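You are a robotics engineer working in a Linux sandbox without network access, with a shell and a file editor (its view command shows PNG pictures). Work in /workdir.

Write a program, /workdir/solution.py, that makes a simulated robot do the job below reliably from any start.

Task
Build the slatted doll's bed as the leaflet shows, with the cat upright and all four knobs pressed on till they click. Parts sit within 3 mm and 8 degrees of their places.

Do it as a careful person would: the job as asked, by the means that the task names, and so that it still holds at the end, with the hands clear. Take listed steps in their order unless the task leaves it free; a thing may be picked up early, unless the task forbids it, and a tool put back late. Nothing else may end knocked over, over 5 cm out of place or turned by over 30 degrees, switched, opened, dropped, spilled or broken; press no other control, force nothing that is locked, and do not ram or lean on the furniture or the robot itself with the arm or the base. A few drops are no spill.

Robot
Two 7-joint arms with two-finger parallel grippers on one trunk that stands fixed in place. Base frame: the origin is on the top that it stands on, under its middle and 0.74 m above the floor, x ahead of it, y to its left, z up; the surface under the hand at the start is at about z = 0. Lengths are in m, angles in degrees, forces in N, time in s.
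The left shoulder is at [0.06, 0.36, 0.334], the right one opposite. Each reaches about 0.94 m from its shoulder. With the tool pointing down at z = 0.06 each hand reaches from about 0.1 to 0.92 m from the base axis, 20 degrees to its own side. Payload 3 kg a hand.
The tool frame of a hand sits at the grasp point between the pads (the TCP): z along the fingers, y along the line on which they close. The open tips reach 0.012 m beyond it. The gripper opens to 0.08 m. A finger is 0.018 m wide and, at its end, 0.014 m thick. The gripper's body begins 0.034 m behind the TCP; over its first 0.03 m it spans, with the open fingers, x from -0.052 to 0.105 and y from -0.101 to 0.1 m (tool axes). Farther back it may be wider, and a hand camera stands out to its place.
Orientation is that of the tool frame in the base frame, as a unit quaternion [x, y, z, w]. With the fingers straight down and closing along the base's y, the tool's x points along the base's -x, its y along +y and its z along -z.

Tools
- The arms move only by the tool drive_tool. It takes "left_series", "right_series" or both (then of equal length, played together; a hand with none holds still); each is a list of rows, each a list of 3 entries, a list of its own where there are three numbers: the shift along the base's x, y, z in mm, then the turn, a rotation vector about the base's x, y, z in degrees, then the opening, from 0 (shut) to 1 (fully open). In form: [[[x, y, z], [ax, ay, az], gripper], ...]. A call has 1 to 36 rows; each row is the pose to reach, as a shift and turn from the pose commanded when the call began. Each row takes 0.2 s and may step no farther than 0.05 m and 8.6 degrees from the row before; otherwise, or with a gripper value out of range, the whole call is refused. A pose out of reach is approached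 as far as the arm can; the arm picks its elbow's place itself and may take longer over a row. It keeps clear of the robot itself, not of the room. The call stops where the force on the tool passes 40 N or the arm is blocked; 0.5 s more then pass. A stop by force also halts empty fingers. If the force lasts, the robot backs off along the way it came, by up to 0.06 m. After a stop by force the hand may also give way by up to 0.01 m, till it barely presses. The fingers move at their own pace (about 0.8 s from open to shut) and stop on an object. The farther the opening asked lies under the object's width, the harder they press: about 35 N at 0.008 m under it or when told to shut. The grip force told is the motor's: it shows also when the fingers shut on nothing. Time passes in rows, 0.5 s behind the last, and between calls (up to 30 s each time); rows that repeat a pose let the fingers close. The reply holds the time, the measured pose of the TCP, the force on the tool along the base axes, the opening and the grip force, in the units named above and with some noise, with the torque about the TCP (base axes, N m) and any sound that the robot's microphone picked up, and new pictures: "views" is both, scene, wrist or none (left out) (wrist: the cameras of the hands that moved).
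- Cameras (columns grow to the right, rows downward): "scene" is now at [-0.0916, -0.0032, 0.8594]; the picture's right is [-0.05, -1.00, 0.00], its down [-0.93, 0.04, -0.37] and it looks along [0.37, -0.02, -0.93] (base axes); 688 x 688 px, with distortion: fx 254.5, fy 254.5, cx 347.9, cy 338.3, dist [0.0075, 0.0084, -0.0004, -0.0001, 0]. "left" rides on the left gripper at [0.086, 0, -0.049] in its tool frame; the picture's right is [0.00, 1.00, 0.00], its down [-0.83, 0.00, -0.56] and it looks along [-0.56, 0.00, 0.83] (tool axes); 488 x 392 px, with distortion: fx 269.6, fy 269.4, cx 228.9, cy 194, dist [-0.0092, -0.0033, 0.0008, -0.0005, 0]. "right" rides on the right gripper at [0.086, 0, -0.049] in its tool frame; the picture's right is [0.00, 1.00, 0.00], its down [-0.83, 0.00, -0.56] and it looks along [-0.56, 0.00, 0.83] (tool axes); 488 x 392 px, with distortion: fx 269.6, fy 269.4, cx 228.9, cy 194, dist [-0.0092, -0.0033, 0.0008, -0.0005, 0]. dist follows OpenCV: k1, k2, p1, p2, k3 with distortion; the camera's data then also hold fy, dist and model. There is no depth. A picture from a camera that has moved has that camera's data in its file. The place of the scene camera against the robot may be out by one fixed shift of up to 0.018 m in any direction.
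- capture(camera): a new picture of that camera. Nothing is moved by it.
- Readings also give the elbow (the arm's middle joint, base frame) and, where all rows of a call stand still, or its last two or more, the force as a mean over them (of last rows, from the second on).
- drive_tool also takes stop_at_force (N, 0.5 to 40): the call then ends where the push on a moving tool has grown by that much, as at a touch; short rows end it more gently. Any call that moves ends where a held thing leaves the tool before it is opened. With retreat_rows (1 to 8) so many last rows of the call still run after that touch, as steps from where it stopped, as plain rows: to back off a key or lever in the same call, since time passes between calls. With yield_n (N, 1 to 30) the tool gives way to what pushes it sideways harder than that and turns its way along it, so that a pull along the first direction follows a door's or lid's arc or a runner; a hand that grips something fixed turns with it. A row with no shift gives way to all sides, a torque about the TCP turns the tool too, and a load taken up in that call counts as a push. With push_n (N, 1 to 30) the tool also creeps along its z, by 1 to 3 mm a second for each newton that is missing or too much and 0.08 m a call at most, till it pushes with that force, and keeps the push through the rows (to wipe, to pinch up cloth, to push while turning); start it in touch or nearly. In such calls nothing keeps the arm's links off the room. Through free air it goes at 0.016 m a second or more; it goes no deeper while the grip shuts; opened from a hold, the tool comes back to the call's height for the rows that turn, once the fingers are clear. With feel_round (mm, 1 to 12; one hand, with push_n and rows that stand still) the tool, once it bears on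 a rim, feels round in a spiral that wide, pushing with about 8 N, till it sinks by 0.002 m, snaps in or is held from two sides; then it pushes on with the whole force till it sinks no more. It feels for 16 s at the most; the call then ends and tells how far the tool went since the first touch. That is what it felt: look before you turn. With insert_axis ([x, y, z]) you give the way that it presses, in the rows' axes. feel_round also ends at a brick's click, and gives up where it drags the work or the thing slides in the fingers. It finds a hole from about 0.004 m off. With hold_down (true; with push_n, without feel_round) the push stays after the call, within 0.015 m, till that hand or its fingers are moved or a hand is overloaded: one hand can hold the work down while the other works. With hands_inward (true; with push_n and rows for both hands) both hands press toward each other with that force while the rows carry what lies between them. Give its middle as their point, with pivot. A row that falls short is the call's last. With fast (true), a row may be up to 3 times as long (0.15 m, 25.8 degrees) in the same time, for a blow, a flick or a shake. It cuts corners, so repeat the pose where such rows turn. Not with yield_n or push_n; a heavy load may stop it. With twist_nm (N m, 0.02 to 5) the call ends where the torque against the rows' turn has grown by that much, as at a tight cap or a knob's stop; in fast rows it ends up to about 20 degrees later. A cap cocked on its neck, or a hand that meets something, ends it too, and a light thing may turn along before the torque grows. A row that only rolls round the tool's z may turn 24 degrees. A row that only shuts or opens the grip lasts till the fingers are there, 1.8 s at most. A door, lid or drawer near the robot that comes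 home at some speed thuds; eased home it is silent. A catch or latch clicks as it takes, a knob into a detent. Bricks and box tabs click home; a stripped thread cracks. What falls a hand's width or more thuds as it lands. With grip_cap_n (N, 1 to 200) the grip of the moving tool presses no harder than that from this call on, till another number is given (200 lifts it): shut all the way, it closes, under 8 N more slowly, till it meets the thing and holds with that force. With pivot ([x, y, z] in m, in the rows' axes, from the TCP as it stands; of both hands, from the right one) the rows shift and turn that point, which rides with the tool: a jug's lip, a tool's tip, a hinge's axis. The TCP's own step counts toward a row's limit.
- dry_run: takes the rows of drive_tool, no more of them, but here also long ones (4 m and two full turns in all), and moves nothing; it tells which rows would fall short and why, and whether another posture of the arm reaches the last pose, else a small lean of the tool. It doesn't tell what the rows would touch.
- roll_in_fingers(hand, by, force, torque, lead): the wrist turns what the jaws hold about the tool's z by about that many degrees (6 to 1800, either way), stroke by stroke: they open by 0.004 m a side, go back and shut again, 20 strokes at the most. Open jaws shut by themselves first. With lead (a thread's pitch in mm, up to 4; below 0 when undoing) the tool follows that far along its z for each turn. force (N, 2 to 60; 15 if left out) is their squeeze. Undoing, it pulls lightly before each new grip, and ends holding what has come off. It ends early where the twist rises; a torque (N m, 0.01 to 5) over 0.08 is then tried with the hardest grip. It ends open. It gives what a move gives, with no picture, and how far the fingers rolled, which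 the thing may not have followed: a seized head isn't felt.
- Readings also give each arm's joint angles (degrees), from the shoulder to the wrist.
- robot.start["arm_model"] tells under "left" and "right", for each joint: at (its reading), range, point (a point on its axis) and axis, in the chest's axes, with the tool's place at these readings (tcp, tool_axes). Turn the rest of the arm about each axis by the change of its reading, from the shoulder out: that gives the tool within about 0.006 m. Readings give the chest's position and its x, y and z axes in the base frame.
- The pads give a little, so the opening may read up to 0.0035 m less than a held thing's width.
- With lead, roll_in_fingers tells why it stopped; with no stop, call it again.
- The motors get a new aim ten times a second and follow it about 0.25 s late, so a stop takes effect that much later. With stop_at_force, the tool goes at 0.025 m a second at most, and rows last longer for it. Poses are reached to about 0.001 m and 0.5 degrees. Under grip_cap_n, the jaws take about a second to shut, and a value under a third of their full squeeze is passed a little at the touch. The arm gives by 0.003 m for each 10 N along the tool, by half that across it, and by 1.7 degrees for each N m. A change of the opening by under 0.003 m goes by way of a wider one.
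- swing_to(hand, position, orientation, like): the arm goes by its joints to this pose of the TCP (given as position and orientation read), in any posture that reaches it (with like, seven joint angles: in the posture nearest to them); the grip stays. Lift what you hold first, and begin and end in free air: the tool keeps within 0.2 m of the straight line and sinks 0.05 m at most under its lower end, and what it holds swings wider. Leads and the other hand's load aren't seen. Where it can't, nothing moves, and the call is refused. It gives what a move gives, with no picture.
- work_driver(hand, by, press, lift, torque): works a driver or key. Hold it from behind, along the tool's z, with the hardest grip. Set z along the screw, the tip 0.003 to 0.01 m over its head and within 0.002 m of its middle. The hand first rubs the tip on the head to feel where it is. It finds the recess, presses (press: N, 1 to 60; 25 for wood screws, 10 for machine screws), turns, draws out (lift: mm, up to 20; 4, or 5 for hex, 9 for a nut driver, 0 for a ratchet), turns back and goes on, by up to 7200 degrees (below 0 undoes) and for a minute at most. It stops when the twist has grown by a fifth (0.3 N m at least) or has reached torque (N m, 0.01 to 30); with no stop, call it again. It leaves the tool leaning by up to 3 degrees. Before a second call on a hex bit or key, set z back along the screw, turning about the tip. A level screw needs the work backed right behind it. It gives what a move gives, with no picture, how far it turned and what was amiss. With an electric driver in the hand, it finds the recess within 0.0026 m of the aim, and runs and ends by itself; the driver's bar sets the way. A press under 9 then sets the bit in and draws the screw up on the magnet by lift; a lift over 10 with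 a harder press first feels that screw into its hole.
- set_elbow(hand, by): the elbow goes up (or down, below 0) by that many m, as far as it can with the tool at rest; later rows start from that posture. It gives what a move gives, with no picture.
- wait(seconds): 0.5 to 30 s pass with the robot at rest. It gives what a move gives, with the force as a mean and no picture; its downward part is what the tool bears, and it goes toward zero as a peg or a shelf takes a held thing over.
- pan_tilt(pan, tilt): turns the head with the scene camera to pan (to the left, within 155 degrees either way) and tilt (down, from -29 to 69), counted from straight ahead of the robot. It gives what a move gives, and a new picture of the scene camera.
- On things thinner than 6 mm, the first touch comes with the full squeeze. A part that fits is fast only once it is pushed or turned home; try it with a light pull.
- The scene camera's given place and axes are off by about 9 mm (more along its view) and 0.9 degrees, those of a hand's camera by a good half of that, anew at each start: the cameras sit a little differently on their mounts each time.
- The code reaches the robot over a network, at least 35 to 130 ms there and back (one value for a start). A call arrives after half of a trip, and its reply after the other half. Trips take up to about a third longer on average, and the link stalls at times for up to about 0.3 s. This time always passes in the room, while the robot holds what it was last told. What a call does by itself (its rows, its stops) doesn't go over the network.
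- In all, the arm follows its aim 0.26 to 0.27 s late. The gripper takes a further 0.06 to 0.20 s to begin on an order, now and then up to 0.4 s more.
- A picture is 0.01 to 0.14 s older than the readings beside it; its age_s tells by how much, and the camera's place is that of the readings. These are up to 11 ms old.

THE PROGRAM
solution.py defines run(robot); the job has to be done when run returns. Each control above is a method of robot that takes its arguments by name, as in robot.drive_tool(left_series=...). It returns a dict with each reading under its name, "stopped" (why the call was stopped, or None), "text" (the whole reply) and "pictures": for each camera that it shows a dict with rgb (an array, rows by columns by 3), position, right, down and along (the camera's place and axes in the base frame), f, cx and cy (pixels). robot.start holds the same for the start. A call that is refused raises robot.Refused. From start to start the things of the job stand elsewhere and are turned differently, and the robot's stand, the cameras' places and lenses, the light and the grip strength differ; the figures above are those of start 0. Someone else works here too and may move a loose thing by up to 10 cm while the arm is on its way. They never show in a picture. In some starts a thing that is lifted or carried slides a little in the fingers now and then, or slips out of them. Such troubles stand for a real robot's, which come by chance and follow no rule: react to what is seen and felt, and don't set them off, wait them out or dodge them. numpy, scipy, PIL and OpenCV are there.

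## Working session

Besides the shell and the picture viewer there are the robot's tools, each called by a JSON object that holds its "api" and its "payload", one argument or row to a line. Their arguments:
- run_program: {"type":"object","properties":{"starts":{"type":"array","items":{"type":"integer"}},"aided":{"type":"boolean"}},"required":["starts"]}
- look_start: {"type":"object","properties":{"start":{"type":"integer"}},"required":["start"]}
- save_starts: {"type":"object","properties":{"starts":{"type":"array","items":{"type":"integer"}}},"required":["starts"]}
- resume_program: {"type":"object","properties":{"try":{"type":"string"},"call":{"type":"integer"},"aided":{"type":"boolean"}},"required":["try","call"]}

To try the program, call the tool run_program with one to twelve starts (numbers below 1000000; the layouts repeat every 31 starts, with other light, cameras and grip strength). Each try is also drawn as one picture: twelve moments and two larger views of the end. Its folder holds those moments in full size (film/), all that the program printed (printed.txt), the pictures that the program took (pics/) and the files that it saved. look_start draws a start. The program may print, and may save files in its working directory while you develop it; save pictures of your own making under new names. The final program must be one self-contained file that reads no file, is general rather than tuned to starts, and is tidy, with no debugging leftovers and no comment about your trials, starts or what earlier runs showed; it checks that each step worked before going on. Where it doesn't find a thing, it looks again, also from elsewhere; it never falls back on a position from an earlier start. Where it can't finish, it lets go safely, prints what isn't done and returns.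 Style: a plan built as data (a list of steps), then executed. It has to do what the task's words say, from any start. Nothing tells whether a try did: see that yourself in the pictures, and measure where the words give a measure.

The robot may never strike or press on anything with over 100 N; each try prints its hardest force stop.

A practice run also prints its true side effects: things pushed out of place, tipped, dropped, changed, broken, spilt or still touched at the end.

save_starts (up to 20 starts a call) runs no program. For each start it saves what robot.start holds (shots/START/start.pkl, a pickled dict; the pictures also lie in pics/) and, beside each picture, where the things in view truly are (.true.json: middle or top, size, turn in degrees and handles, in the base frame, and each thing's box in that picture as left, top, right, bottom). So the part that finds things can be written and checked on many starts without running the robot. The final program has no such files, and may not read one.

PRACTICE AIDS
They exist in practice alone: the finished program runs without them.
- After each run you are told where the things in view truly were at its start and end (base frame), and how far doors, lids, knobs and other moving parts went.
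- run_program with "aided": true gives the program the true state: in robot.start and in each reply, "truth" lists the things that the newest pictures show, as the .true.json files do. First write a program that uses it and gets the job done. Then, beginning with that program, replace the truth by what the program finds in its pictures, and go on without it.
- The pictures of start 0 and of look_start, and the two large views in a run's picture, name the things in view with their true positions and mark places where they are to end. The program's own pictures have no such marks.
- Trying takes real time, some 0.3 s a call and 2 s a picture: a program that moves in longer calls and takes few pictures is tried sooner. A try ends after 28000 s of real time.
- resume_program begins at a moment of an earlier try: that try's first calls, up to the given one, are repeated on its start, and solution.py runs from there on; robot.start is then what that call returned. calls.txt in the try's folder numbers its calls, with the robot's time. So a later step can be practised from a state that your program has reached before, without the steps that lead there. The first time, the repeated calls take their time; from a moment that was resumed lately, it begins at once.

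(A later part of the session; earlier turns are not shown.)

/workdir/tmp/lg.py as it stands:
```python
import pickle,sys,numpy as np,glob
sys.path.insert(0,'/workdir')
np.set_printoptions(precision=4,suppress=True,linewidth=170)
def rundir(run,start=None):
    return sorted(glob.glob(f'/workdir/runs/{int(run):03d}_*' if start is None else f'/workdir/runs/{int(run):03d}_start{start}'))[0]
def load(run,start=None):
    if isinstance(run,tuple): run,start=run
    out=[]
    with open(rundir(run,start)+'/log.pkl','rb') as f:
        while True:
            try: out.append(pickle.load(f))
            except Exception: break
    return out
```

{"api": "run_program", "payload": {
  "starts": [16369,16404,16436,16473,16506,16540,16572,16606,16638,16670,16708,16736]
}}

```text
start 16369: the program ran to its end; ended at 1084 s after 569 calls; force stops 0; side effects: none; picture: runs/038_start16369/film.png
truly, at the start (base frame, m): doll bed frame middle [0.34, -0.029, 0.025], turned -90.0 degrees; bed lath middle [0.175, -0.034, 0.006], turned 180.0 degrees; bed lath middle [0.592, -0.279, 0.006], turned -120.0 degrees; bed lath middle [0.288, -0.337, 0.006], turned -94.0 degrees; bed lath middle [0.13, -0.249, 0.006], turned 93.0 degrees; bed lath middle [0.299, -0.396, 0.006], turned -100.0 degrees; headboard slat middle [0.292, 0.307, 0.06], turned -97.0 degrees; headboard slat middle [0.286, 0.255, 0.06], turned -97.0 degrees; headboard slat middle [0.279, 0.204, 0.06], turned -97.0 degrees; headboard slat middle [0.273, 0.152, 0.06], turned -97.0 degrees; footboard panel middle [0.221, 0.24, 0.04], turned -97.0 degrees; tall bed post middle [0.354, 0.299, 0.069], turned -97.0 degrees; tall bed post middle [0.347, 0.247, 0.069], turned -97.0 degrees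; short bed post middle [0.447, 0.149, 0.043], turned -20.0 degrees; short bed post middle [0.251, 0.407, 0.043], turned -81.0 degrees; foot rail middle [0.446, -0.316, 0.008], turned -152.0 degrees
truly, at the end (base frame, m): doll bed frame middle [0.339, -0.032, 0.025], turned -90.0 degrees; bed lath middle [0.339, -0.072, 0.05], turned 90.0 degrees; bed lath middle [0.339, -0.032, 0.05], turned 90.0 degrees; bed lath middle [0.339, -0.112, 0.05], turned 90.0 degrees; bed lath middle [0.338, 0.007, 0.05], turned 90.0 degrees; bed lath middle [0.338, 0.048, 0.05], turned 90.0 degrees; footboard panel middle [0.339, -0.15, 0.068], turned 0.0 degrees; tall bed post middle [0.41, 0.085, 0.098], turned -178.0 degrees; tall bed post middle [0.266, 0.085, 0.098], turned 2.0 degrees; head rail middle [0.339, 0.084, 0.143], turned -90.0 degrees; short bed post middle [0.267, -0.15, 0.078], turned 0.0 degrees; short bed post middle [0.411, -0.149, 0.078], turned -180.0 degrees; foot rail middle [0.339, -0.15, 0.103], turned -90.0 degrees; ball knob middle [0.41, 0.085, 0.168], turned 86.0 degrees; ball knob middle [0.266, 0.085, 0.168], turned 29.0 degrees; flat knob middle [0.411, -0.149, 0.12], turned 155.0 degrees
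The bed is built.

start 16404: the program ran to its end; ended at 1324 s after 630 calls; force stops 0; side effects: none; picture: runs/038_start16404/film.png
truly, at the start (base frame, m): doll bed frame middle [0.246, -0.045, 0.025], turned -90.0 degrees; bed lath middle [0.277, -0.216, 0.006], turned -87.0 degrees; bed lath middle [0.229, -0.365, 0.006], turned -100.0 degrees; bed lath middle [0.295, -0.307, 0.006], turned -98.0 degrees; bed lath middle [0.354, -0.46, 0.006], turned -86.0 degrees; bed lath middle [0.305, -0.419, 0.006], turned -90.0 degrees; headboard slat middle [0.393, 0.359, 0.06], turned -86.0 degrees; headboard slat middle [0.397, 0.307, 0.06], turned -86.0 degrees; headboard slat middle [0.401, 0.255, 0.06], turned -86.0 degrees; headboard slat middle [0.405, 0.204, 0.06], turned -86.0 degrees; footboard panel middle [0.337, 0.28, 0.04], turned -86.0 degrees; tall bed post middle [0.455, 0.364, 0.069], turned -86.0 degrees; tall bed post middle [0.459, 0.312, 0.069], turned -86.0 degrees; head rail middle [0.43, -0.323, 0.008], turned -5.0 degrees; short bed post middle [0.401, -0.123, 0.043], turned 3.0 degrees; short bed post middle [0.24, 0.292, 0.011], turned -90.0 degrees
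truly, at the end (base frame, m): doll bed frame middle [0.247, -0.039, 0.025], turned -90.0 degrees; bed lath middle [0.247, -0.118, 0.05], turned 90.0 degrees; bed lath middle [0.247, -0.078, 0.05], turned -90.0 degrees; bed lath middle [0.247, -0.038, 0.05], turned 90.0 degrees; bed lath middle [0.246, 0.041, 0.05], turned -90.0 degrees; bed lath middle [0.246, 0.001, 0.05], turned -90.0 degrees; headboard slat middle [0.206, 0.078, 0.088], turned 90.0 degrees; headboard slat middle [0.26, 0.078, 0.088], turned -90.0 degrees; headboard slat middle [0.287, 0.078, 0.088], turned -90.0 degrees; headboard slat middle [0.233, 0.078, 0.088], turned -90.0 degrees; footboard panel middle [0.293, 0.249, 0.014], turned -79.0 degrees; tall bed post middle [0.175, 0.078, 0.098], turned 90.0 degrees; tall bed post middle [0.319, 0.078, 0.098], turned -180.0 degrees; head rail middle [0.247, 0.078, 0.143], turned -90.0 degrees; short bed post middle [0.176, -0.156, 0.078], turned 90.0 degrees; short bed post middle [0.319, -0.155, 0.078], turned 90.0 degrees
Stopped: no hand can bring a panel to its seat.
Not done: stand the cat panel between them; put the foot rail on; press the ball knobs on at the head; press the flat knobs on at the foot.

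start 16436: the program ran to its end; ended at 746 s after 352 calls; force stops 27, the hardest at 141 N; side effects: none; picture: runs/038_start16436/film.png
truly, at the start (base frame, m): doll bed frame middle [0.315, -0.13, 0.025], turned -90.0 degrees; bed lath middle [0.049, -0.213, 0.006], turned -7.0 degrees; bed lath middle [0.317, -0.374, 0.006], turned -92.0 degrees; bed lath middle [0.311, -0.417, 0.006], turned -88.0 degrees; bed lath middle [0.255, -0.469, 0.006], turned -89.0 degrees; bed lath middle [0.235, -0.547, 0.006], turned -80.0 degrees; headboard slat middle [0.328, 0.238, 0.06], turned -82.0 degrees; headboard slat middle [0.335, 0.186, 0.06], turned -82.0 degrees; headboard slat middle [0.343, 0.135, 0.06], turned -82.0 degrees; headboard slat middle [0.35, 0.083, 0.06], turned -82.0 degrees; footboard panel middle [0.277, 0.154, 0.04], turned -82.0 degrees; tall bed post middle [0.389, 0.247, 0.069], turned -82.0 degrees; tall bed post middle [0.397, 0.195, 0.069], turned -82.0 degrees; head rail middle [0.439, -0.346, 0.008], turned 180.0 degrees; short bed post middle [0.123, -0.006, 0.043], turned -100.0 degrees; short bed post middle [0.181, -0.088, 0.043], turned -92.0 degrees
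truly, at the end (base frame, m): doll bed frame middle [0.305, -0.131, 0.025], turned -89.0 degrees; bed lath middle [0.049, -0.213, 0.006], turned -7.0 degrees; bed lath middle [0.305, -0.091, 0.05], turned -90.0 degrees; bed lath middle [0.306, -0.211, 0.05], turned 90.0 degrees; bed lath middle [0.305, -0.131, 0.05], turned -89.0 degrees; bed lath middle [0.306, -0.171, 0.05], turned -90.0 degrees; headboard slat middle [0.328, 0.238, 0.06], turned -82.0 degrees; headboard slat middle [0.335, 0.186, 0.06], turned -82.0 degrees; headboard slat middle [0.343, 0.135, 0.06], turned -82.0 degrees; headboard slat middle [0.35, 0.083, 0.06], turned -82.0 degrees; footboard panel middle [0.277, 0.154, 0.04], turned -82.0 degrees; tall bed post middle [0.389, 0.247, 0.069], turned -82.0 degrees; tall bed post middle [0.397, 0.195, 0.069], turned -82.0 degrees; head rail middle [0.439, -0.346, 0.008], turned 180.0 degrees; short bed post middle [0.123, -0.006, 0.043], turned -100.0 degrees; short bed post middle [0.181, -0.088, 0.043], turned -92.0 degrees
Stopped: the left arm did not get there (stopped (left hand): the force on the tool passed its limit at 89 N (the readings are from after the stop); the commanded pose is now the measured one).
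Not done: lay the laths in the frame; stand the tall posts at the head; stand the slats between them; put the head rail on; stand the short posts at the foot; stand the cat panel between them; put the foot rail on; press the ball knobs on at the head; press the flat knobs on at the foot.

start 16473: the program ran to its end; ended at 990 s after 455 calls; force stops 0; side effects: none; picture: runs/038_start16473/film.png
truly, at the start (base frame, m): doll bed frame middle [0.265, 0.52, 0.025], turned -90.0 degrees; bed lath middle [0.392, 0.463, 0.006], turned 179.0 degrees; bed lath middle [0.082, 0.522, 0.006], turned 28.0 degrees; bed lath middle [0.256, 0.2, 0.006], turned -76.0 degrees; bed lath middle [0.017, 0.208, 0.006], turned -26.0 degrees; bed lath middle [0.194, 0.092, 0.006], turned 85.0 degrees; headboard slat middle [0.155, 0.875, 0.06], turned -90.0 degrees; headboard slat middle [0.156, 0.823, 0.06], turned -90.0 degrees; headboard slat middle [0.156, 0.771, 0.06], turned -90.0 degrees; headboard slat middle [0.156, 0.719, 0.06], turned -90.0 degrees; footboard panel middle [0.094, 0.8, 0.04], turned -90.0 degrees; tall bed post middle [0.217, 0.876, 0.069], turned -90.0 degrees; tall bed post middle [0.218, 0.824, 0.069], turned -90.0 degrees; head rail middle [0.375, 0.272, 0.008], turned 170.0 degrees; short bed post middle [0.06, 0.659, 0.043], turned 28.0 degrees; short bed post middle [0.332, 0.939, 0.043], turned -24.0 degrees
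truly, at the end (base frame, m): doll bed frame middle [0.28, 0.455, 0.025], turned -90.0 degrees; bed lath middle [0.279, 0.535, 0.05], turned 90.0 degrees; bed lath middle [0.279, 0.455, 0.05], turned -90.0 degrees; bed lath middle [0.279, 0.416, 0.05], turned -90.0 degrees; bed lath middle [0.28, 0.376, 0.05], turned 90.0 degrees; bed lath middle [0.279, 0.495, 0.05], turned 90.0 degrees; headboard slat middle [0.292, 0.574, 0.088], turned -90.0 degrees; headboard slat middle [0.17, 0.813, 0.072], turned -92.0 degrees; headboard slat middle [0.238, 0.572, 0.088], turned -90.0 degrees; headboard slat middle [0.319, 0.572, 0.088], turned -90.0 degrees; footboard panel middle [0.094, 0.8, 0.04], turned -90.0 degrees; tall bed post middle [0.351, 0.572, 0.098], turned -180.0 degrees; tall bed post middle [0.207, 0.572, 0.098], turned -89.0 degrees; head rail middle [0.375, 0.272, 0.008], turned 170.0 degrees; short bed post middle [0.332, 0.939, 0.043], turned -24.0 degrees; foot rail middle [0.524, 0.16, 0.008], turned 112.0 degrees
Stopped: there is no place to put a slat down.
Not done: stand the slats between them; put the head rail on; stand the short posts at the foot; stand the cat panel between them; put the foot rail on; press the ball knobs on at the head; press the flat knobs on at the foot.

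start 16506: the program ran to its end; ended at 1225 s after 500 calls; force stops 0; side effects: none; picture: runs/038_start16506/film.png
truly, at the start (base frame, m): doll bed frame middle [0.324, -0.052, 0.025], turned -89.0 degrees; bed lath middle [0.334, -0.223, 0.006], turned -89.0 degrees; bed lath middle [0.305, -0.266, 0.006], turned -91.0 degrees; bed lath middle [0.204, -0.316, 0.006], turned 100.0 degrees; bed lath middle [0.259, -0.374, 0.006], turned -81.0 degrees; bed lath middle [0.36, -0.457, 0.006], turned -94.0 degrees; headboard slat middle [0.314, 0.325, 0.06], turned -98.0 degrees; headboard slat middle [0.306, 0.274, 0.06], turned -98.0 degrees; headboard slat middle [0.299, 0.222, 0.06], turned -98.0 degrees; headboard slat middle [0.291, 0.171, 0.06], turned -98.0 degrees; footboard panel middle [0.242, 0.26, 0.04], turned -98.0 degrees; tall bed post middle [0.375, 0.316, 0.069], turned -98.0 degrees; tall bed post middle [0.368, 0.265, 0.069], turned -98.0 degrees; head rail middle [0.438, -0.308, 0.008], turned 0.0 degrees; short bed post middle [0.468, 0.281, 0.043], turned 146.0 degrees; short bed post middle [0.102, -0.003, 0.043], turned -174.0 degrees
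truly, at the end (base frame, m): doll bed frame middle [0.324, -0.049, 0.025], turned -90.0 degrees; bed lath middle [0.324, -0.089, 0.05], turned -90.0 degrees; bed lath middle [0.324, -0.009, 0.05], turned 90.0 degrees; bed lath middle [0.324, -0.129, 0.05], turned 90.0 degrees; bed lath middle [0.324, -0.049, 0.05], turned -90.0 degrees; bed lath middle [0.324, 0.031, 0.05], turned -90.0 degrees; headboard slat middle [0.283, 0.068, 0.088], turned -90.0 degrees; headboard slat middle [0.338, 0.068, 0.088], turned 90.0 degrees; headboard slat middle [0.364, 0.068, 0.088], turned -90.0 degrees; headboard slat middle [0.31, 0.068, 0.088], turned -90.0 degrees; footboard panel middle [0.242, 0.26, 0.04], turned -98.0 degrees; tall bed post middle [0.396, 0.068, 0.098], turned 0.0 degrees; tall bed post middle [0.252, 0.068, 0.098], turned 180.0 degrees; head rail middle [0.324, 0.067, 0.143], turned 90.0 degrees; short bed post middle [0.489, 0.095, 0.011], turned -96.0 degrees; short bed post middle [0.396, -0.166, 0.078], turned 180.0 degrees
Stopped: no hand can bring a short post to its seat.
Not done: stand the short posts at the foot; stand the cat panel between them; put the foot rail on; press the ball knobs on at the head; press the flat knobs on at the foot.

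start 16540: the program ran to its end; ended at 1184 s after 653 calls; force stops 0; side effects: none; picture: runs/038_start16540/film.png
truly, at the start (base frame, m): doll bed frame middle [0.352, 0.15, 0.025], turned -89.0 degrees; bed lath middle [0.628, -0.064, 0.006], turned -139.0 degrees; bed lath middle [0.159, -0.019, 0.006], turned 95.0 degrees; bed lath middle [0.356, -0.109, 0.006], turned -91.0 degrees; bed lath middle [0.15, -0.242, 0.006], turned -21.0 degrees; bed lath middle [0.313, -0.203, 0.006], turned -62.0 degrees; headboard slat middle [0.348, 0.551, 0.06], turned -90.0 degrees; headboard slat middle [0.348, 0.499, 0.06], turned -90.0 degrees; headboard slat middle [0.349, 0.447, 0.06], turned -90.0 degrees; headboard slat middle [0.349, 0.395, 0.06], turned -90.0 degrees; footboard panel middle [0.286, 0.476, 0.04], turned -90.0 degrees; tall bed post middle [0.41, 0.552, 0.069], turned -90.0 degrees; tall bed post middle [0.41, 0.5, 0.069], turned -90.0 degrees; head rail middle [0.347, -0.067, 0.008], turned 91.0 degrees; short bed post middle [0.193, 0.25, 0.043], turned -72.0 degrees; short bed post middle [0.199, 0.347, 0.043], turned 47.0 degrees
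truly, at the end (base frame, m): doll bed frame middle [0.352, 0.15, 0.025], turned -89.0 degrees; bed lath middle [0.351, 0.191, 0.05], turned 91.0 degrees; bed lath middle [0.35, 0.23, 0.05], turned -89.0 degrees; bed lath middle [0.352, 0.151, 0.05], turned -89.0 degrees; bed lath middle [0.352, 0.11, 0.05], turned 91.0 degrees; bed lath middle [0.353, 0.07, 0.05], turned 91.0 degrees; headboard slat middle [0.39, 0.268, 0.088], turned -89.0 degrees; headboard slat middle [0.31, 0.267, 0.088], turned -89.0 degrees; headboard slat middle [0.363, 0.268, 0.088], turned -89.0 degrees; headboard slat middle [0.336, 0.267, 0.088], turned 91.0 degrees; footboard panel middle [0.354, 0.033, 0.068], turned 1.0 degrees; tall bed post middle [0.278, 0.266, 0.098], turned -89.0 degrees; tall bed post middle [0.422, 0.268, 0.098], turned -179.0 degrees; head rail middle [0.35, 0.268, 0.143], turned -89.0 degrees; short bed post middle [0.426, 0.034, 0.078], turned -177.0 degrees; short bed post middle [0.281, 0.032, 0.078], turned -88.0 degrees
The bed is built.

start 16572: the program ran to its end; ended at 1072 s after 578 calls; force stops 0; side effects: none; picture: runs/038_start16572/film.png
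truly, at the start (base frame, m): doll bed frame middle [0.355, 0.047, 0.025], turned -92.0 degrees; bed lath middle [0.133, -0.102, 0.006], turned 7.0 degrees; bed lath middle [0.265, -0.125, 0.006], turned 87.0 degrees; bed lath middle [0.249, -0.371, 0.006], turned 89.0 degrees; bed lath middle [0.246, -0.213, 0.006], turned -97.0 degrees; bed lath middle [0.199, -0.289, 0.006], turned -84.0 degrees; headboard slat middle [0.332, 0.451, 0.06], turned -103.0 degrees; headboard slat middle [0.321, 0.4, 0.06], turned -103.0 degrees; headboard slat middle [0.309, 0.349, 0.06], turned -103.0 degrees; headboard slat middle [0.297, 0.299, 0.06], turned -103.0 degrees; footboard panel middle [0.255, 0.392, 0.04], turned -103.0 degrees; tall bed post middle [0.393, 0.437, 0.069], turned -103.0 degrees; tall bed post middle [0.381, 0.386, 0.069], turned -103.0 degrees; head rail middle [0.447, -0.209, 0.008], turned 1.0 degrees; short bed post middle [0.159, 0.213, 0.043], turned 122.0 degrees; foot rail middle [0.548, -0.29, 0.008], turned -34.0 degrees
truly, at the end (base frame, m): doll bed frame middle [0.353, 0.047, 0.025], turned -91.0 degrees; bed lath middle [0.351, -0.032, 0.05], turned -91.0 degrees; bed lath middle [0.352, 0.008, 0.05], turned -91.0 degrees; bed lath middle [0.354, 0.047, 0.05], turned 89.0 degrees; bed lath middle [0.354, 0.087, 0.05], turned 89.0 degrees; bed lath middle [0.355, 0.127, 0.05], turned -91.0 degrees; headboard slat middle [0.315, 0.165, 0.088], turned -91.0 degrees; headboard slat middle [0.396, 0.163, 0.088], turned -91.0 degrees; headboard slat middle [0.369, 0.164, 0.088], turned -91.0 degrees; headboard slat middle [0.342, 0.165, 0.088], turned 89.0 degrees; footboard panel middle [0.351, -0.07, 0.068], turned 179.0 degrees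; tall bed post middle [0.428, 0.163, 0.098], turned -91.0 degrees; tall bed post middle [0.284, 0.166, 0.098], turned 89.0 degrees; head rail middle [0.356, 0.165, 0.143], turned 89.0 degrees; short bed post middle [0.423, -0.071, 0.078], turned -179.0 degrees; short bed post middle [0.279, -0.068, 0.078], turned -180.0 degrees
The bed is built.

start 16606: the program ran to its end; ended at 1534 s after 609 calls; force stops 0; side effects: none; picture: runs/038_start16606/film.png
truly, at the start (base frame, m): doll bed frame middle [0.343, 0.335, 0.025], turned -93.0 degrees; bed lath middle [0.435, 0.071, 0.006], turned -9.0 degrees; bed lath middle [0.078, 0.219, 0.006], turned -135.0 degrees; bed lath middle [0.281, 0.077, 0.006], turned -84.0 degrees; bed lath middle [0.322, 0.004, 0.006], turned -92.0 degrees; bed lath middle [0.288, -0.054, 0.006], turned 103.0 degrees; headboard slat middle [0.235, 0.746, 0.06], turned -78.0 degrees; headboard slat middle [0.247, 0.695, 0.06], turned -78.0 degrees; headboard slat middle [0.258, 0.644, 0.06], turned -78.0 degrees; headboard slat middle [0.269, 0.594, 0.06], turned -78.0 degrees; footboard panel middle [0.191, 0.66, 0.04], turned -78.0 degrees; tall bed post middle [0.296, 0.759, 0.069], turned -78.0 degrees; tall bed post middle [0.307, 0.708, 0.069], turned -78.0 degrees; head rail middle [0.543, 0.073, 0.008], turned 30.0 degrees; short bed post middle [0.328, 0.503, 0.043], turned -72.0 degrees; short bed post middle [0.194, 0.344, 0.043], turned 85.0 degrees
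truly, at the end (base frame, m): doll bed frame middle [0.343, 0.332, 0.025], turned -93.0 degrees; bed lath middle [0.347, 0.411, 0.05], turned 87.0 degrees; bed lath middle [0.343, 0.332, 0.05], turned -93.0 degrees; bed lath middle [0.339, 0.252, 0.05], turned 87.0 degrees; bed lath middle [0.341, 0.292, 0.05], turned 87.0 degrees; bed lath middle [0.345, 0.371, 0.05], turned 87.0 degrees; headboard slat middle [0.39, 0.446, 0.088], turned -93.0 degrees; headboard slat middle [0.335, 0.449, 0.088], turned -93.0 degrees; headboard slat middle [0.362, 0.448, 0.088], turned -93.0 degrees; headboard slat middle [0.308, 0.451, 0.088], turned -93.0 degrees; tall bed post middle [0.277, 0.452, 0.098], turned 0.0 degrees; tall bed post middle [0.421, 0.445, 0.098], turned -90.0 degrees; head rail middle [0.348, 0.449, 0.143], turned 87.0 degrees; short bed post middle [0.409, 0.211, 0.078], turned -93.0 degrees; short bed post middle [0.157, 0.287, 0.011], turned -78.0 degrees; foot rail middle [0.478, 0.413, 0.008], turned -171.0 degrees
Stopped: no hand can bring a short post to its seat.
Not done: stand the short posts at the foot; stand the cat panel between them; put the foot rail on; press the ball knobs on at the head; press the flat knobs on at the foot.

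start 16638: the program ran to its end; ended at 1716 s after 690 calls; force stops 0; side effects: none; picture: runs/038_start16638/film.png
truly, at the start (base frame, m): doll bed frame middle [0.262, -0.07, 0.025], turned -92.0 degrees; bed lath middle [0.586, -0.393, 0.006], turned -179.0 degrees; bed lath middle [0.043, -0.193, 0.006], turned 4.0 degrees; bed lath middle [0.29, -0.302, 0.006], turned -161.0 degrees; bed lath middle [0.235, -0.416, 0.006], turned -84.0 degrees; bed lath middle [0.284, -0.482, 0.006], turned -102.0 degrees; headboard slat middle [0.236, 0.27, 0.06], turned -101.0 degrees; headboard slat middle [0.226, 0.219, 0.06], turned -101.0 degrees; headboard slat middle [0.216, 0.168, 0.06], turned -101.0 degrees; headboard slat middle [0.207, 0.117, 0.06], turned -101.0 degrees; footboard panel middle [0.161, 0.209, 0.04], turned -101.0 degrees; tall bed post middle [0.297, 0.258, 0.069], turned -101.0 degrees; tall bed post middle [0.287, 0.207, 0.069], turned -101.0 degrees; head rail middle [0.377, -0.306, 0.008], turned -1.0 degrees; short bed post middle [0.082, -0.074, 0.043], turned 103.0 degrees; short bed post middle [0.448, 0.251, 0.043], turned -100.0 degrees
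truly, at the end (base frame, m): doll bed frame middle [0.264, -0.073, 0.025], turned -94.0 degrees; bed lath middle [0.269, 0.006, 0.05], turned -94.0 degrees; bed lath middle [0.262, -0.113, 0.05], turned -94.0 degrees; bed lath middle [0.264, -0.073, 0.05], turned 86.0 degrees; bed lath middle [0.267, -0.034, 0.05], turned -94.0 degrees; bed lath middle [0.26, -0.152, 0.05], turned -94.0 degrees; headboard slat middle [0.258, 0.044, 0.088], turned 86.0 degrees; headboard slat middle [0.231, 0.046, 0.088], turned 87.0 degrees; headboard slat middle [0.312, 0.041, 0.088], turned 87.0 degrees; headboard slat middle [0.285, 0.043, 0.088], turned 86.0 degrees; footboard panel middle [0.257, -0.189, 0.068], turned -4.0 degrees; tall bed post middle [0.2, 0.049, 0.098], turned -3.0 degrees; tall bed post middle [0.343, 0.039, 0.098], turned -4.0 degrees; head rail middle [0.272, 0.044, 0.143], turned -94.0 degrees; short bed post middle [0.185, -0.185, 0.078], turned -93.0 degrees; short bed post middle [0.329, -0.194, 0.078], turned -4.0 degrees
Stopped: no hand can bring a ball knob to its seat.
Not done: press the ball knobs on at the head; press the flat knobs on at the foot.

start 16670: the program ran to its end; ended at 1606 s after 779 calls; force stops 0; side effects: none; picture: runs/038_start16670/film.png
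truly, at the start (base frame, m): doll bed frame middle [0.318, -0.142, 0.025], turned -94.0 degrees; bed lath middle [0.313, -0.311, 0.006], turned -93.0 degrees; bed lath middle [0.249, -0.369, 0.006], turned 77.0 degrees; bed lath middle [0.116, -0.164, 0.006], turned 36.0 degrees; bed lath middle [0.239, -0.525, 0.006], turned -116.0 degrees; bed lath middle [0.193, -0.432, 0.006], turned -88.0 degrees; headboard slat middle [0.315, 0.222, 0.06], turned -87.0 degrees; headboard slat middle [0.318, 0.171, 0.06], turned -87.0 degrees; headboard slat middle [0.321, 0.119, 0.06], turned -87.0 degrees; headboard slat middle [0.323, 0.067, 0.06], turned -87.0 degrees; footboard panel middle [0.257, 0.145, 0.04], turned -87.0 degrees; tall bed post middle [0.377, 0.226, 0.069], turned -87.0 degrees; tall bed post middle [0.38, 0.174, 0.069], turned -87.0 degrees; head rail middle [0.414, -0.437, 0.008], turned 13.0 degrees; short bed post middle [0.076, 0.086, 0.043], turned 134.0 degrees; short bed post middle [0.139, -0.041, 0.043], turned -94.0 degrees
truly, at the end (base frame, m): doll bed frame middle [0.32, -0.143, 0.025], turned -94.0 degrees; bed lath middle [0.323, -0.103, 0.05], turned 86.0 degrees; bed lath middle [0.327, -0.063, 0.05], turned -95.0 degrees; bed lath middle [0.314, -0.222, 0.05], turned -94.0 degrees; bed lath middle [0.318, -0.183, 0.05], turned -94.0 degrees; bed lath middle [0.32, -0.143, 0.05], turned -94.0 degrees; tall bed post middle [0.258, -0.02, 0.098], turned -5.0 degrees; tall bed post middle [0.401, -0.031, 0.098], turned -94.0 degrees; head rail middle [0.33, -0.026, 0.143], turned 86.0 degrees; short bed post middle [0.383, -0.265, 0.078], turned 86.0 degrees; short bed post middle [0.24, -0.254, 0.078], turned -94.0 degrees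; foot rail middle [0.312, -0.259, 0.103], turned -95.0 degrees; ball knob middle [0.258, -0.02, 0.168], turned -8.0 degrees; ball knob middle [0.401, -0.031, 0.168], turned 98.0 degrees; flat knob middle [0.383, -0.265, 0.12], turned 87.0 degrees; flat knob middle [0.24, -0.254, 0.12], turned 86.0 degrees
The bed is built.

start 16708: the program ran to its end; ended at 1118 s after 592 calls; force stops 0; side effects: none; picture: runs/038_start16708/film.png
truly, at the start (base frame, m): doll bed frame middle [0.315, 0.07, 0.025], turned -90.0 degrees; bed lath middle [0.298, -0.101, 0.006], turned -82.0 degrees; bed lath middle [0.106, 0.012, 0.006], turned 151.0 degrees; bed lath middle [0.178, -0.193, 0.006], turned -94.0 degrees; bed lath middle [0.313, -0.252, 0.006], turned -101.0 degrees; bed lath middle [0.224, -0.352, 0.006], turned -71.0 degrees; headboard slat middle [0.315, 0.419, 0.06], turned -87.0 degrees; headboard slat middle [0.318, 0.367, 0.06], turned -87.0 degrees; headboard slat middle [0.32, 0.315, 0.06], turned -87.0 degrees; headboard slat middle [0.323, 0.263, 0.06], turned -87.0 degrees; footboard panel middle [0.257, 0.34, 0.04], turned -87.0 degrees; tall bed post middle [0.377, 0.422, 0.069], turned -87.0 degrees; tall bed post middle [0.38, 0.37, 0.069], turned -87.0 degrees; head rail middle [0.421, -0.176, 0.008], turned -3.0 degrees; short bed post middle [0.186, 0.133, 0.043], turned 107.0 degrees; short bed post middle [0.243, 0.489, 0.043], turned 48.0 degrees
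truly, at the end (base frame, m): doll bed frame middle [0.317, 0.07, 0.025], turned -90.0 degrees; bed lath middle [0.317, 0.03, 0.05], turned -90.0 degrees; bed lath middle [0.316, 0.149, 0.05], turned 90.0 degrees; bed lath middle [0.317, 0.07, 0.05], turned 90.0 degrees; bed lath middle [0.317, -0.01, 0.05], turned -90.0 degrees; bed lath middle [0.317, 0.109, 0.05], turned -90.0 degrees; headboard slat middle [0.33, 0.186, 0.088], turned -90.0 degrees; headboard slat middle [0.358, 0.187, 0.088], turned -90.0 degrees; headboard slat middle [0.303, 0.186, 0.088], turned 90.0 degrees; headboard slat middle [0.276, 0.187, 0.088], turned 90.0 degrees; tall bed post middle [0.389, 0.186, 0.098], turned -90.0 degrees; tall bed post middle [0.245, 0.187, 0.098], turned 180.0 degrees; head rail middle [0.317, 0.187, 0.143], turned 90.0 degrees; short bed post middle [0.389, -0.048, 0.078], turned -88.0 degrees; short bed post middle [0.245, -0.048, 0.078], turned -88.0 degrees; foot rail middle [0.317, -0.047, 0.103], turned -90.0 degrees
The bed is built.

start 16736: the program ran to its end; ended at 1492 s after 669 calls; force stops 0; side effects: none; picture: runs/038_start16736/film.png
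truly, at the start (base frame, m): doll bed frame middle [0.315, 0.37, 0.025], turned -90.0 degrees; bed lath middle [0.149, 0.207, 0.006], turned 24.0 degrees; bed lath middle [0.287, 0.136, 0.006], turned -103.0 degrees; bed lath middle [0.303, 0.079, 0.006], turned -89.0 degrees; bed lath middle [0.208, 0.021, 0.006], turned -79.0 degrees; bed lath middle [0.287, -0.047, 0.006], turned 94.0 degrees; headboard slat middle [0.325, 0.72, 0.06], turned -90.0 degrees; headboard slat middle [0.325, 0.668, 0.06], turned -90.0 degrees; headboard slat middle [0.325, 0.616, 0.06], turned -90.0 degrees; headboard slat middle [0.325, 0.564, 0.06], turned -90.0 degrees; footboard panel middle [0.263, 0.645, 0.04], turned -90.0 degrees; tall bed post middle [0.387, 0.72, 0.069], turned -90.0 degrees; tall bed post middle [0.387, 0.668, 0.069], turned -90.0 degrees; head rail middle [0.473, 0.074, 0.008], turned -11.0 degrees; short bed post middle [0.208, 0.759, 0.043], turned -21.0 degrees; foot rail middle [0.567, 0.035, 0.008], turned 9.0 degrees
truly, at the end (base frame, m): doll bed frame middle [0.383, 0.27, 0.025], turned -89.0 degrees; bed lath middle [0.383, 0.23, 0.05], turned 91.0 degrees; bed lath middle [0.383, 0.19, 0.05], turned 91.0 degrees; bed lath middle [0.381, 0.35, 0.05], turned -89.0 degrees; bed lath middle [0.383, 0.27, 0.05], turned 91.0 degrees; bed lath middle [0.382, 0.31, 0.05], turned 91.0 degrees; headboard slat middle [0.394, 0.387, 0.088], turned -89.0 degrees; headboard slat middle [0.341, 0.386, 0.088], turned 91.0 degrees; headboard slat middle [0.368, 0.386, 0.088], turned -89.0 degrees; headboard slat middle [0.422, 0.388, 0.088], turned -89.0 degrees; footboard panel middle [0.383, 0.153, 0.068], turned -179.0 degrees; tall bed post middle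 [0.453, 0.388, 0.098], turned -89.0 degrees; tall bed post middle [0.309, 0.386, 0.098], turned -89.0 degrees; head rail middle [0.381, 0.387, 0.143], turned 91.0 degrees; short bed post middle [0.456, 0.154, 0.078], turned 1.0 degrees; short bed post middle [0.312, 0.152, 0.078], turned 1.0 degrees
The bed is built.
```

```bash
cd /workdir; cut -c1-260 runs/038_start16436/log.txt | head -70; cat tmp/tt.py
```

```text
calibrated 0.98 8 85.6

lath [0. 0.] r 86 c7.2 seen 0.60 p0.95 s1.0 [ 0.7 -1.1] seen 0.66 p0.95 s1.0 [-0.2  0.7] w-0.8  Fz 0.6 swing 0 0.42/0.42 | frame 0.98 [-0.6  0.3] 0.04 swing 0 0.44/0.44 > [-0.8 -0.1  4.7] feel 9 [ 0.2 -0.7 -0. ] 
 CHECK frame 0.99 | 0.71 [-0.2 -0.  -1.3] 1.8
lath [-40.   0.] l 154 c3.6 nolook nolook seen 0.21 p0.28 s1.0 [-2.8 -5.4]
 ! Misplaced('a lath is not where it was') 173.3 [0.235 0.895 0.187]
  fallen lath [0.26 0.29 0.23] (array([0.236, 0.841, 0.006]), array([0., 0., 1.]))
  whole table

lath [-40.   0.] l 255 c2.8 seen 0.70 p0.76 s1.0 [ 0.6 -0.6] seen 0.75 p0.95 s1.0 [-0.9  0.3] w-0.9  Fz 0.1 swing 0 0.49/0.49 | frame 0.97 [-0.3  0.2] 0.01 swing 0 0.44/0.44 > [ 0.5 -0.3  4.1] feel 6 [ 2.2 -0.3 -0.1] 
 CHECK frame 0.99 | 0.41 [ 0.2 -0.3  0.3] 0.3 | 0.59 [ 0.7  0.4 -1.4] 1.7
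 CHECK frame 0.97 | 0.84 [ 0.3 -0.6  0.7] 0.7
lath [80.  0.] l 311 c8.8 seen 0.59 p0.35 s1.0 [-0.6 -0.2] seen 0.74 p0.94 s1.0 [ 0.2 -0.3] w-1.0  Fz -0.2 swing 0 0.39/0.39 | frame 0.91 [-0.5 -0.4] 0.05 swing 0 0.37/0.37 > [ 0.1 -0.   4.1] feel 8 [ 0.4  0.1 -1.5] 
 CHECK frame 0.97 | 0.52 [0.5 0.5 0.2] 0.2 | 0.74 [ 0.7  0.4 -1.2] 1.5 | 0.51 [ 0.2  1.1 -0.7] 0.8
lath [40.  0.] r 354 c11.5 seen 0.60 p0.95 s1.0 [0.6 0.2] seen 0.72 p0.94 s1.0 [-2.2 -0.2] w-1.0  Fz -0.7 swing 0 0.49/0.49 | frame 0.97 [-0.2  0.2] 0.03 swing 0 0.42/0.42 > [ 0.9 -0.4  1.6] feel 17 [-7.   0.3  1.5] 
 CHECK frame 0.94 | 0.71 [-0.7 -0.1 -0.3] 0.7 | 0.77 [-0.2  0.5 -0.3] 0.4 | 0.91 [ 0.7 -2.  -8.4] 9.8 | 0.59 [ 0.1  0.4 -1.4] 1.8
 CHECK frame 0.89 | 0.70 [-0.2  0.4 -0.9] 0.9
lath [-80.   0.] OVER r 410 c19.4 nolook nolook seen 0.19 p0.31 s1.0 [-1.3  0.1]
 ! Misplaced('a lath is not where it was') 427.9 [0.236 0.891 0.191]
  fallen lath [0.31 0.37 0.14] (array([0.238, 0.836, 0.01 ]), array([-1.,  0.,  0.]))
  whole table

lath [-80.   0.] l 504 c4.4 nolook nolook seen 0.20 p0.29 s1.0 [-3.9 -5.7]
 ! Unreached('the left arm did not get there (stopped (left hand): the force on the tool passed its limit at 40 N (the readings are from after the stop); the commanded pose is now the measured one)') 526.7 [0.259 0.842 0.09 ]

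lath [-80.   0.] l 527 c4.9 nolook nolook seen 0.20 p0.29 s1.0 [-4.  -5.9]
 ! Unreached('the left arm did not get there (stopped (left hand): the force on the tool passed its limit at 40 N (the readings are from after the stop); the commanded pose is now the measured one)') 542.0 [0.257 0.844 0.091]

lath [-80.   0.] l 542 c10.0 seen 0.39 p0.50 s1.0 [-4.5 -1. ]
 ! Unreached('the left arm did not get there (stopped (left hand): the force on the tool passed its limit at 49 N (the readings are from after the stop); the commanded pose is now the measured one)') 550.4 [0.231 0.842 0.137]

lath [-80.   0.] l 550 c11.0 nolook seen 0.45 p0.46 s1.0 [-3.6  0.6]
 ! Unreached('the left arm did not get there (stopped (left hand): the force on the tool passed its limit at 40 N (the readings are from after the stop); the commanded pose is now the measured one)') 560.8 [0.257 0.844 0.093]

lath [-80.   0.] l 561 c14.3 seen 0.46 p0.50 s1.0 [-1.1 -0.3]
 ! Unreached('the left arm did not get there (stopped (left hand): the force on the tool passed its limit at 55 N (the readings are from after the stop); the commanded pose is now the measured one)') 569.5 [0.281 0.842 0.148]

lath [-80.   0.] l 570 c17.8 nolook nolook nolook nolook
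 ! Unreached('the left arm did not get there (stopped (left hand): the force on the tool passed its limit at 40 N (the readings are from after the stop); the commanded pose is now the measured one)') 586.6 [0.285 0.848 0.139]

lath rest l 587 c12.2 seen 0.45 p0.53 s1.0 [-4.3  0.2]
 ! Unreached('the left arm did not get there (stopped (left hand): the force on the tool passed its limit at 40 N (the readings are from after the stop); the commanded pose is now the measured one)') 596.3 [0.22  0.835 0.133]

lath rest l 596 c15.7 seen 0.26 p0.34 s1.0 [ 0.2 -5.3]
 ! Misplaced('a lath is not where it was') 603.2 [0.222 0.895 0.186]
  fallen lath [0.3  0.29 0.31] (array([0.301, 0.877, 0.011]), array([0.16, 0.01, 0.99]))
  whole table

lath rest l 685 c15.8 nolook nolook seen 0.20 p0.29 s1.0 [-3.5 -5.3]
 ! Unreached('the left arm did not get there (stopped (left hand): the force on the tool passed its limit at 141 N (the readings are from after the stop); the commanded pose is now the measured one)') 709.3 [0.272 0.851 0.106]

lath rest l 709 c16.9 nolook nolook seen 0.20 p0.28 s1.0 [-3.8 -5. ]
 ! Unreached('the left arm did not get there (stopped (left hand): the force on the tool passed its limit at 40 N (the readings are from after the stop); the commanded pose is now the measured one)') 730.1 [0.244 0.842 0.147]

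lath rest l 730 c19.6 nolook seen 0.43 p0.56 s1.0 [3.4 0.4]
 ! Unreached('the left arm did not get there (stopped (left hand): the force on the tool passed its limit at 89 N (the readings are from after the stop); the commanded pose is now the measured one)') 742.0 [0.306 0.842 0.111]
Traceback (most recent call last):
  File "solution.py", line 2727, in run
    builder.carry_out(PLAN[number:])
    ~~~~~~~~~~~~~~~~~^^^^^^^^^^^^^^^
  File "solution.py", line 2658, in carry_out
    self.advance(steps)
    ~~~~~~~~~~~~^^^^^^^
  File "solution.py", line 2611, in advance
    self.take(move)
    ~~~~~~~~~^^^^^^
  File "solution.py", line 2358, in take
    level = self.grip(part, stance, is_rough * stance.width / 2)
  File "solution.py", line 2340, in grip
    tool = self.aim_at(part, stance)
# timeline by time: tt.py run start t0 t1
from lg import *
L=load(int(sys.argv[1]),int(sys.argv[2])); a,b=map(float,sys.argv[3:5]); t=0
for i,(name,kw,r) in enumerate(L):
    t=r.get('t',t) if name not in('capture','dry_run') else t
    if a<=t<=b:
        h=kw.get('hand') or kw.get('camera') or ('left' if 'left_series' in kw else 'right')
        if 'refused' in r: print(i,'  REF',np.round(kw.get('position',0),3),np.round(kw.get('like',0)).astype(int))
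        elif name=='dry_run': print(i,'  dry',r['text'][:6],r['text'][29:120]) if 'every row' not in r['text'] else 0
        elif name=='capture': print(i,'  pic')
        else: print(i,name[:2],h[0],r['t'],np.round(r[h+'_position'],3),np.round(r[h+'_joint angles']).astype(int),(r['stopped'] or '')[28:70])
```

View /workdir/runs/038_start16436/film.png

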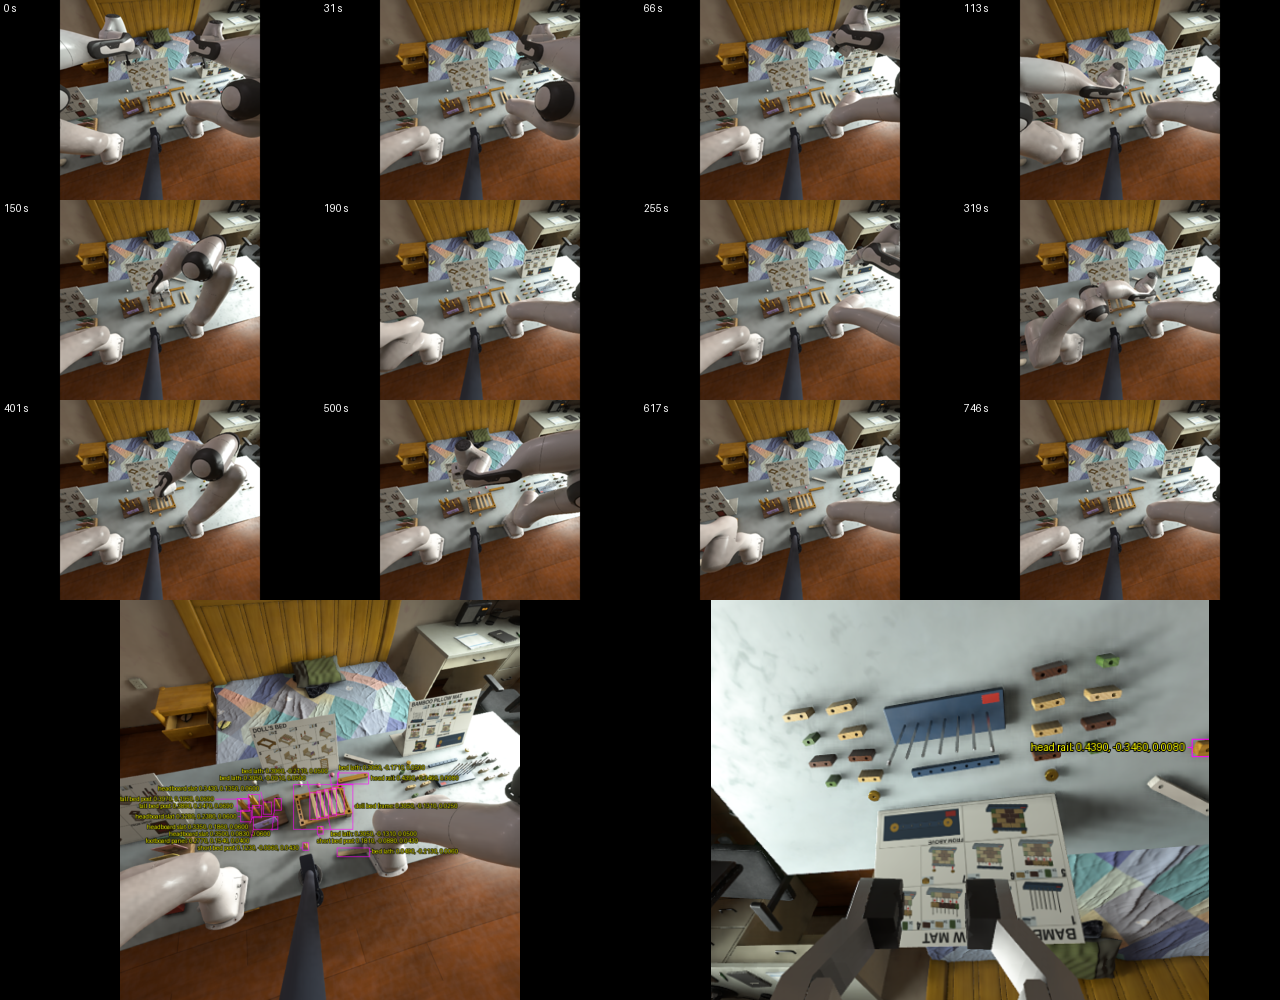

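```bash
cd /workdir/tmp && cat v8.py v7.py v5.py | head -70; python v8.py 38 16436 170 200
```

```text
from v5 import *
run,s,t0,t1=map(int,sys.argv[1:5])
d,C=session(run,s); V=views_between(run,s,C,t0,t1); ims=[v.rgb[...,::-1] for v in V][:9]; print(len(V))
while len(ims)%3: ims.append(0*ims[0])
cv2.imwrite('o.png',np.vstack([np.hstack(ims[k:k+3]) for k in range(0,len(ims),3)]))
from v5 import *
run,s,t0,t1=map(int,sys.argv[1:5]); p=tuple(map(float,sys.argv[5].split(','))); size=int(sys.argv[6]) if len(sys.argv)>6 else 130
d,C=session(run,s); V=views_between(run,s,C,t0,t1); ims=crops(V,p,size,260/size); print(len(V),len(ims))
step=max(1,-(-len(ims)//15)); ims=[cv2.resize(i,(260,260)) for i in ims[::step]]
while len(ims)%5: ims.append(0*ims[0])
cv2.imwrite('o.png',np.vstack([np.hstack(ims[k:k+5]) for k in range(0,len(ims),5)]))
from vis import *
import copy
def session(run,s):
    d=pickle.load(open(rundir(run,s)+'/stock.pkl','rb')); C=cams({h:d['cams'][h][0] for h in HANDS})
    for h in HANDS: C[h].tints=d['cams'][h][1]
    return d,C
def views_between(run,s,C,t0,t1):
    L=load(run,s); T=[]; t=0
    for n,kw,r in L:
        t=r.get('t',t) if n not in('capture','dry_run') else t; T.append(t)
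    return getviews((run,s),C,lambda i,n:t0<=T[i]<=t1)
def crops(V,p,size=44,sc=4):
    ims=[]
    for v in V:
        u=v.project(np.array([p]))[0]
        if v.inside(u[None],5)[0]:
            im=cv2.getRectSubPix(v.rgb,(size,size),tuple(map(float,u)))
            ims.append(cv2.resize(im[...,::-1],None,fx=sc,fy=sc,interpolation=cv2.INTER_CUBIC))
    return ims
if __name__=='__main__':
    d,C=session(36,205); V=views_between(36,205,C,783,812); print(len(V))
    ims=crops(V,(0.16,-0.068,0.012),50); cv2.imwrite('o.png',np.hstack(ims[:7]))
6
```

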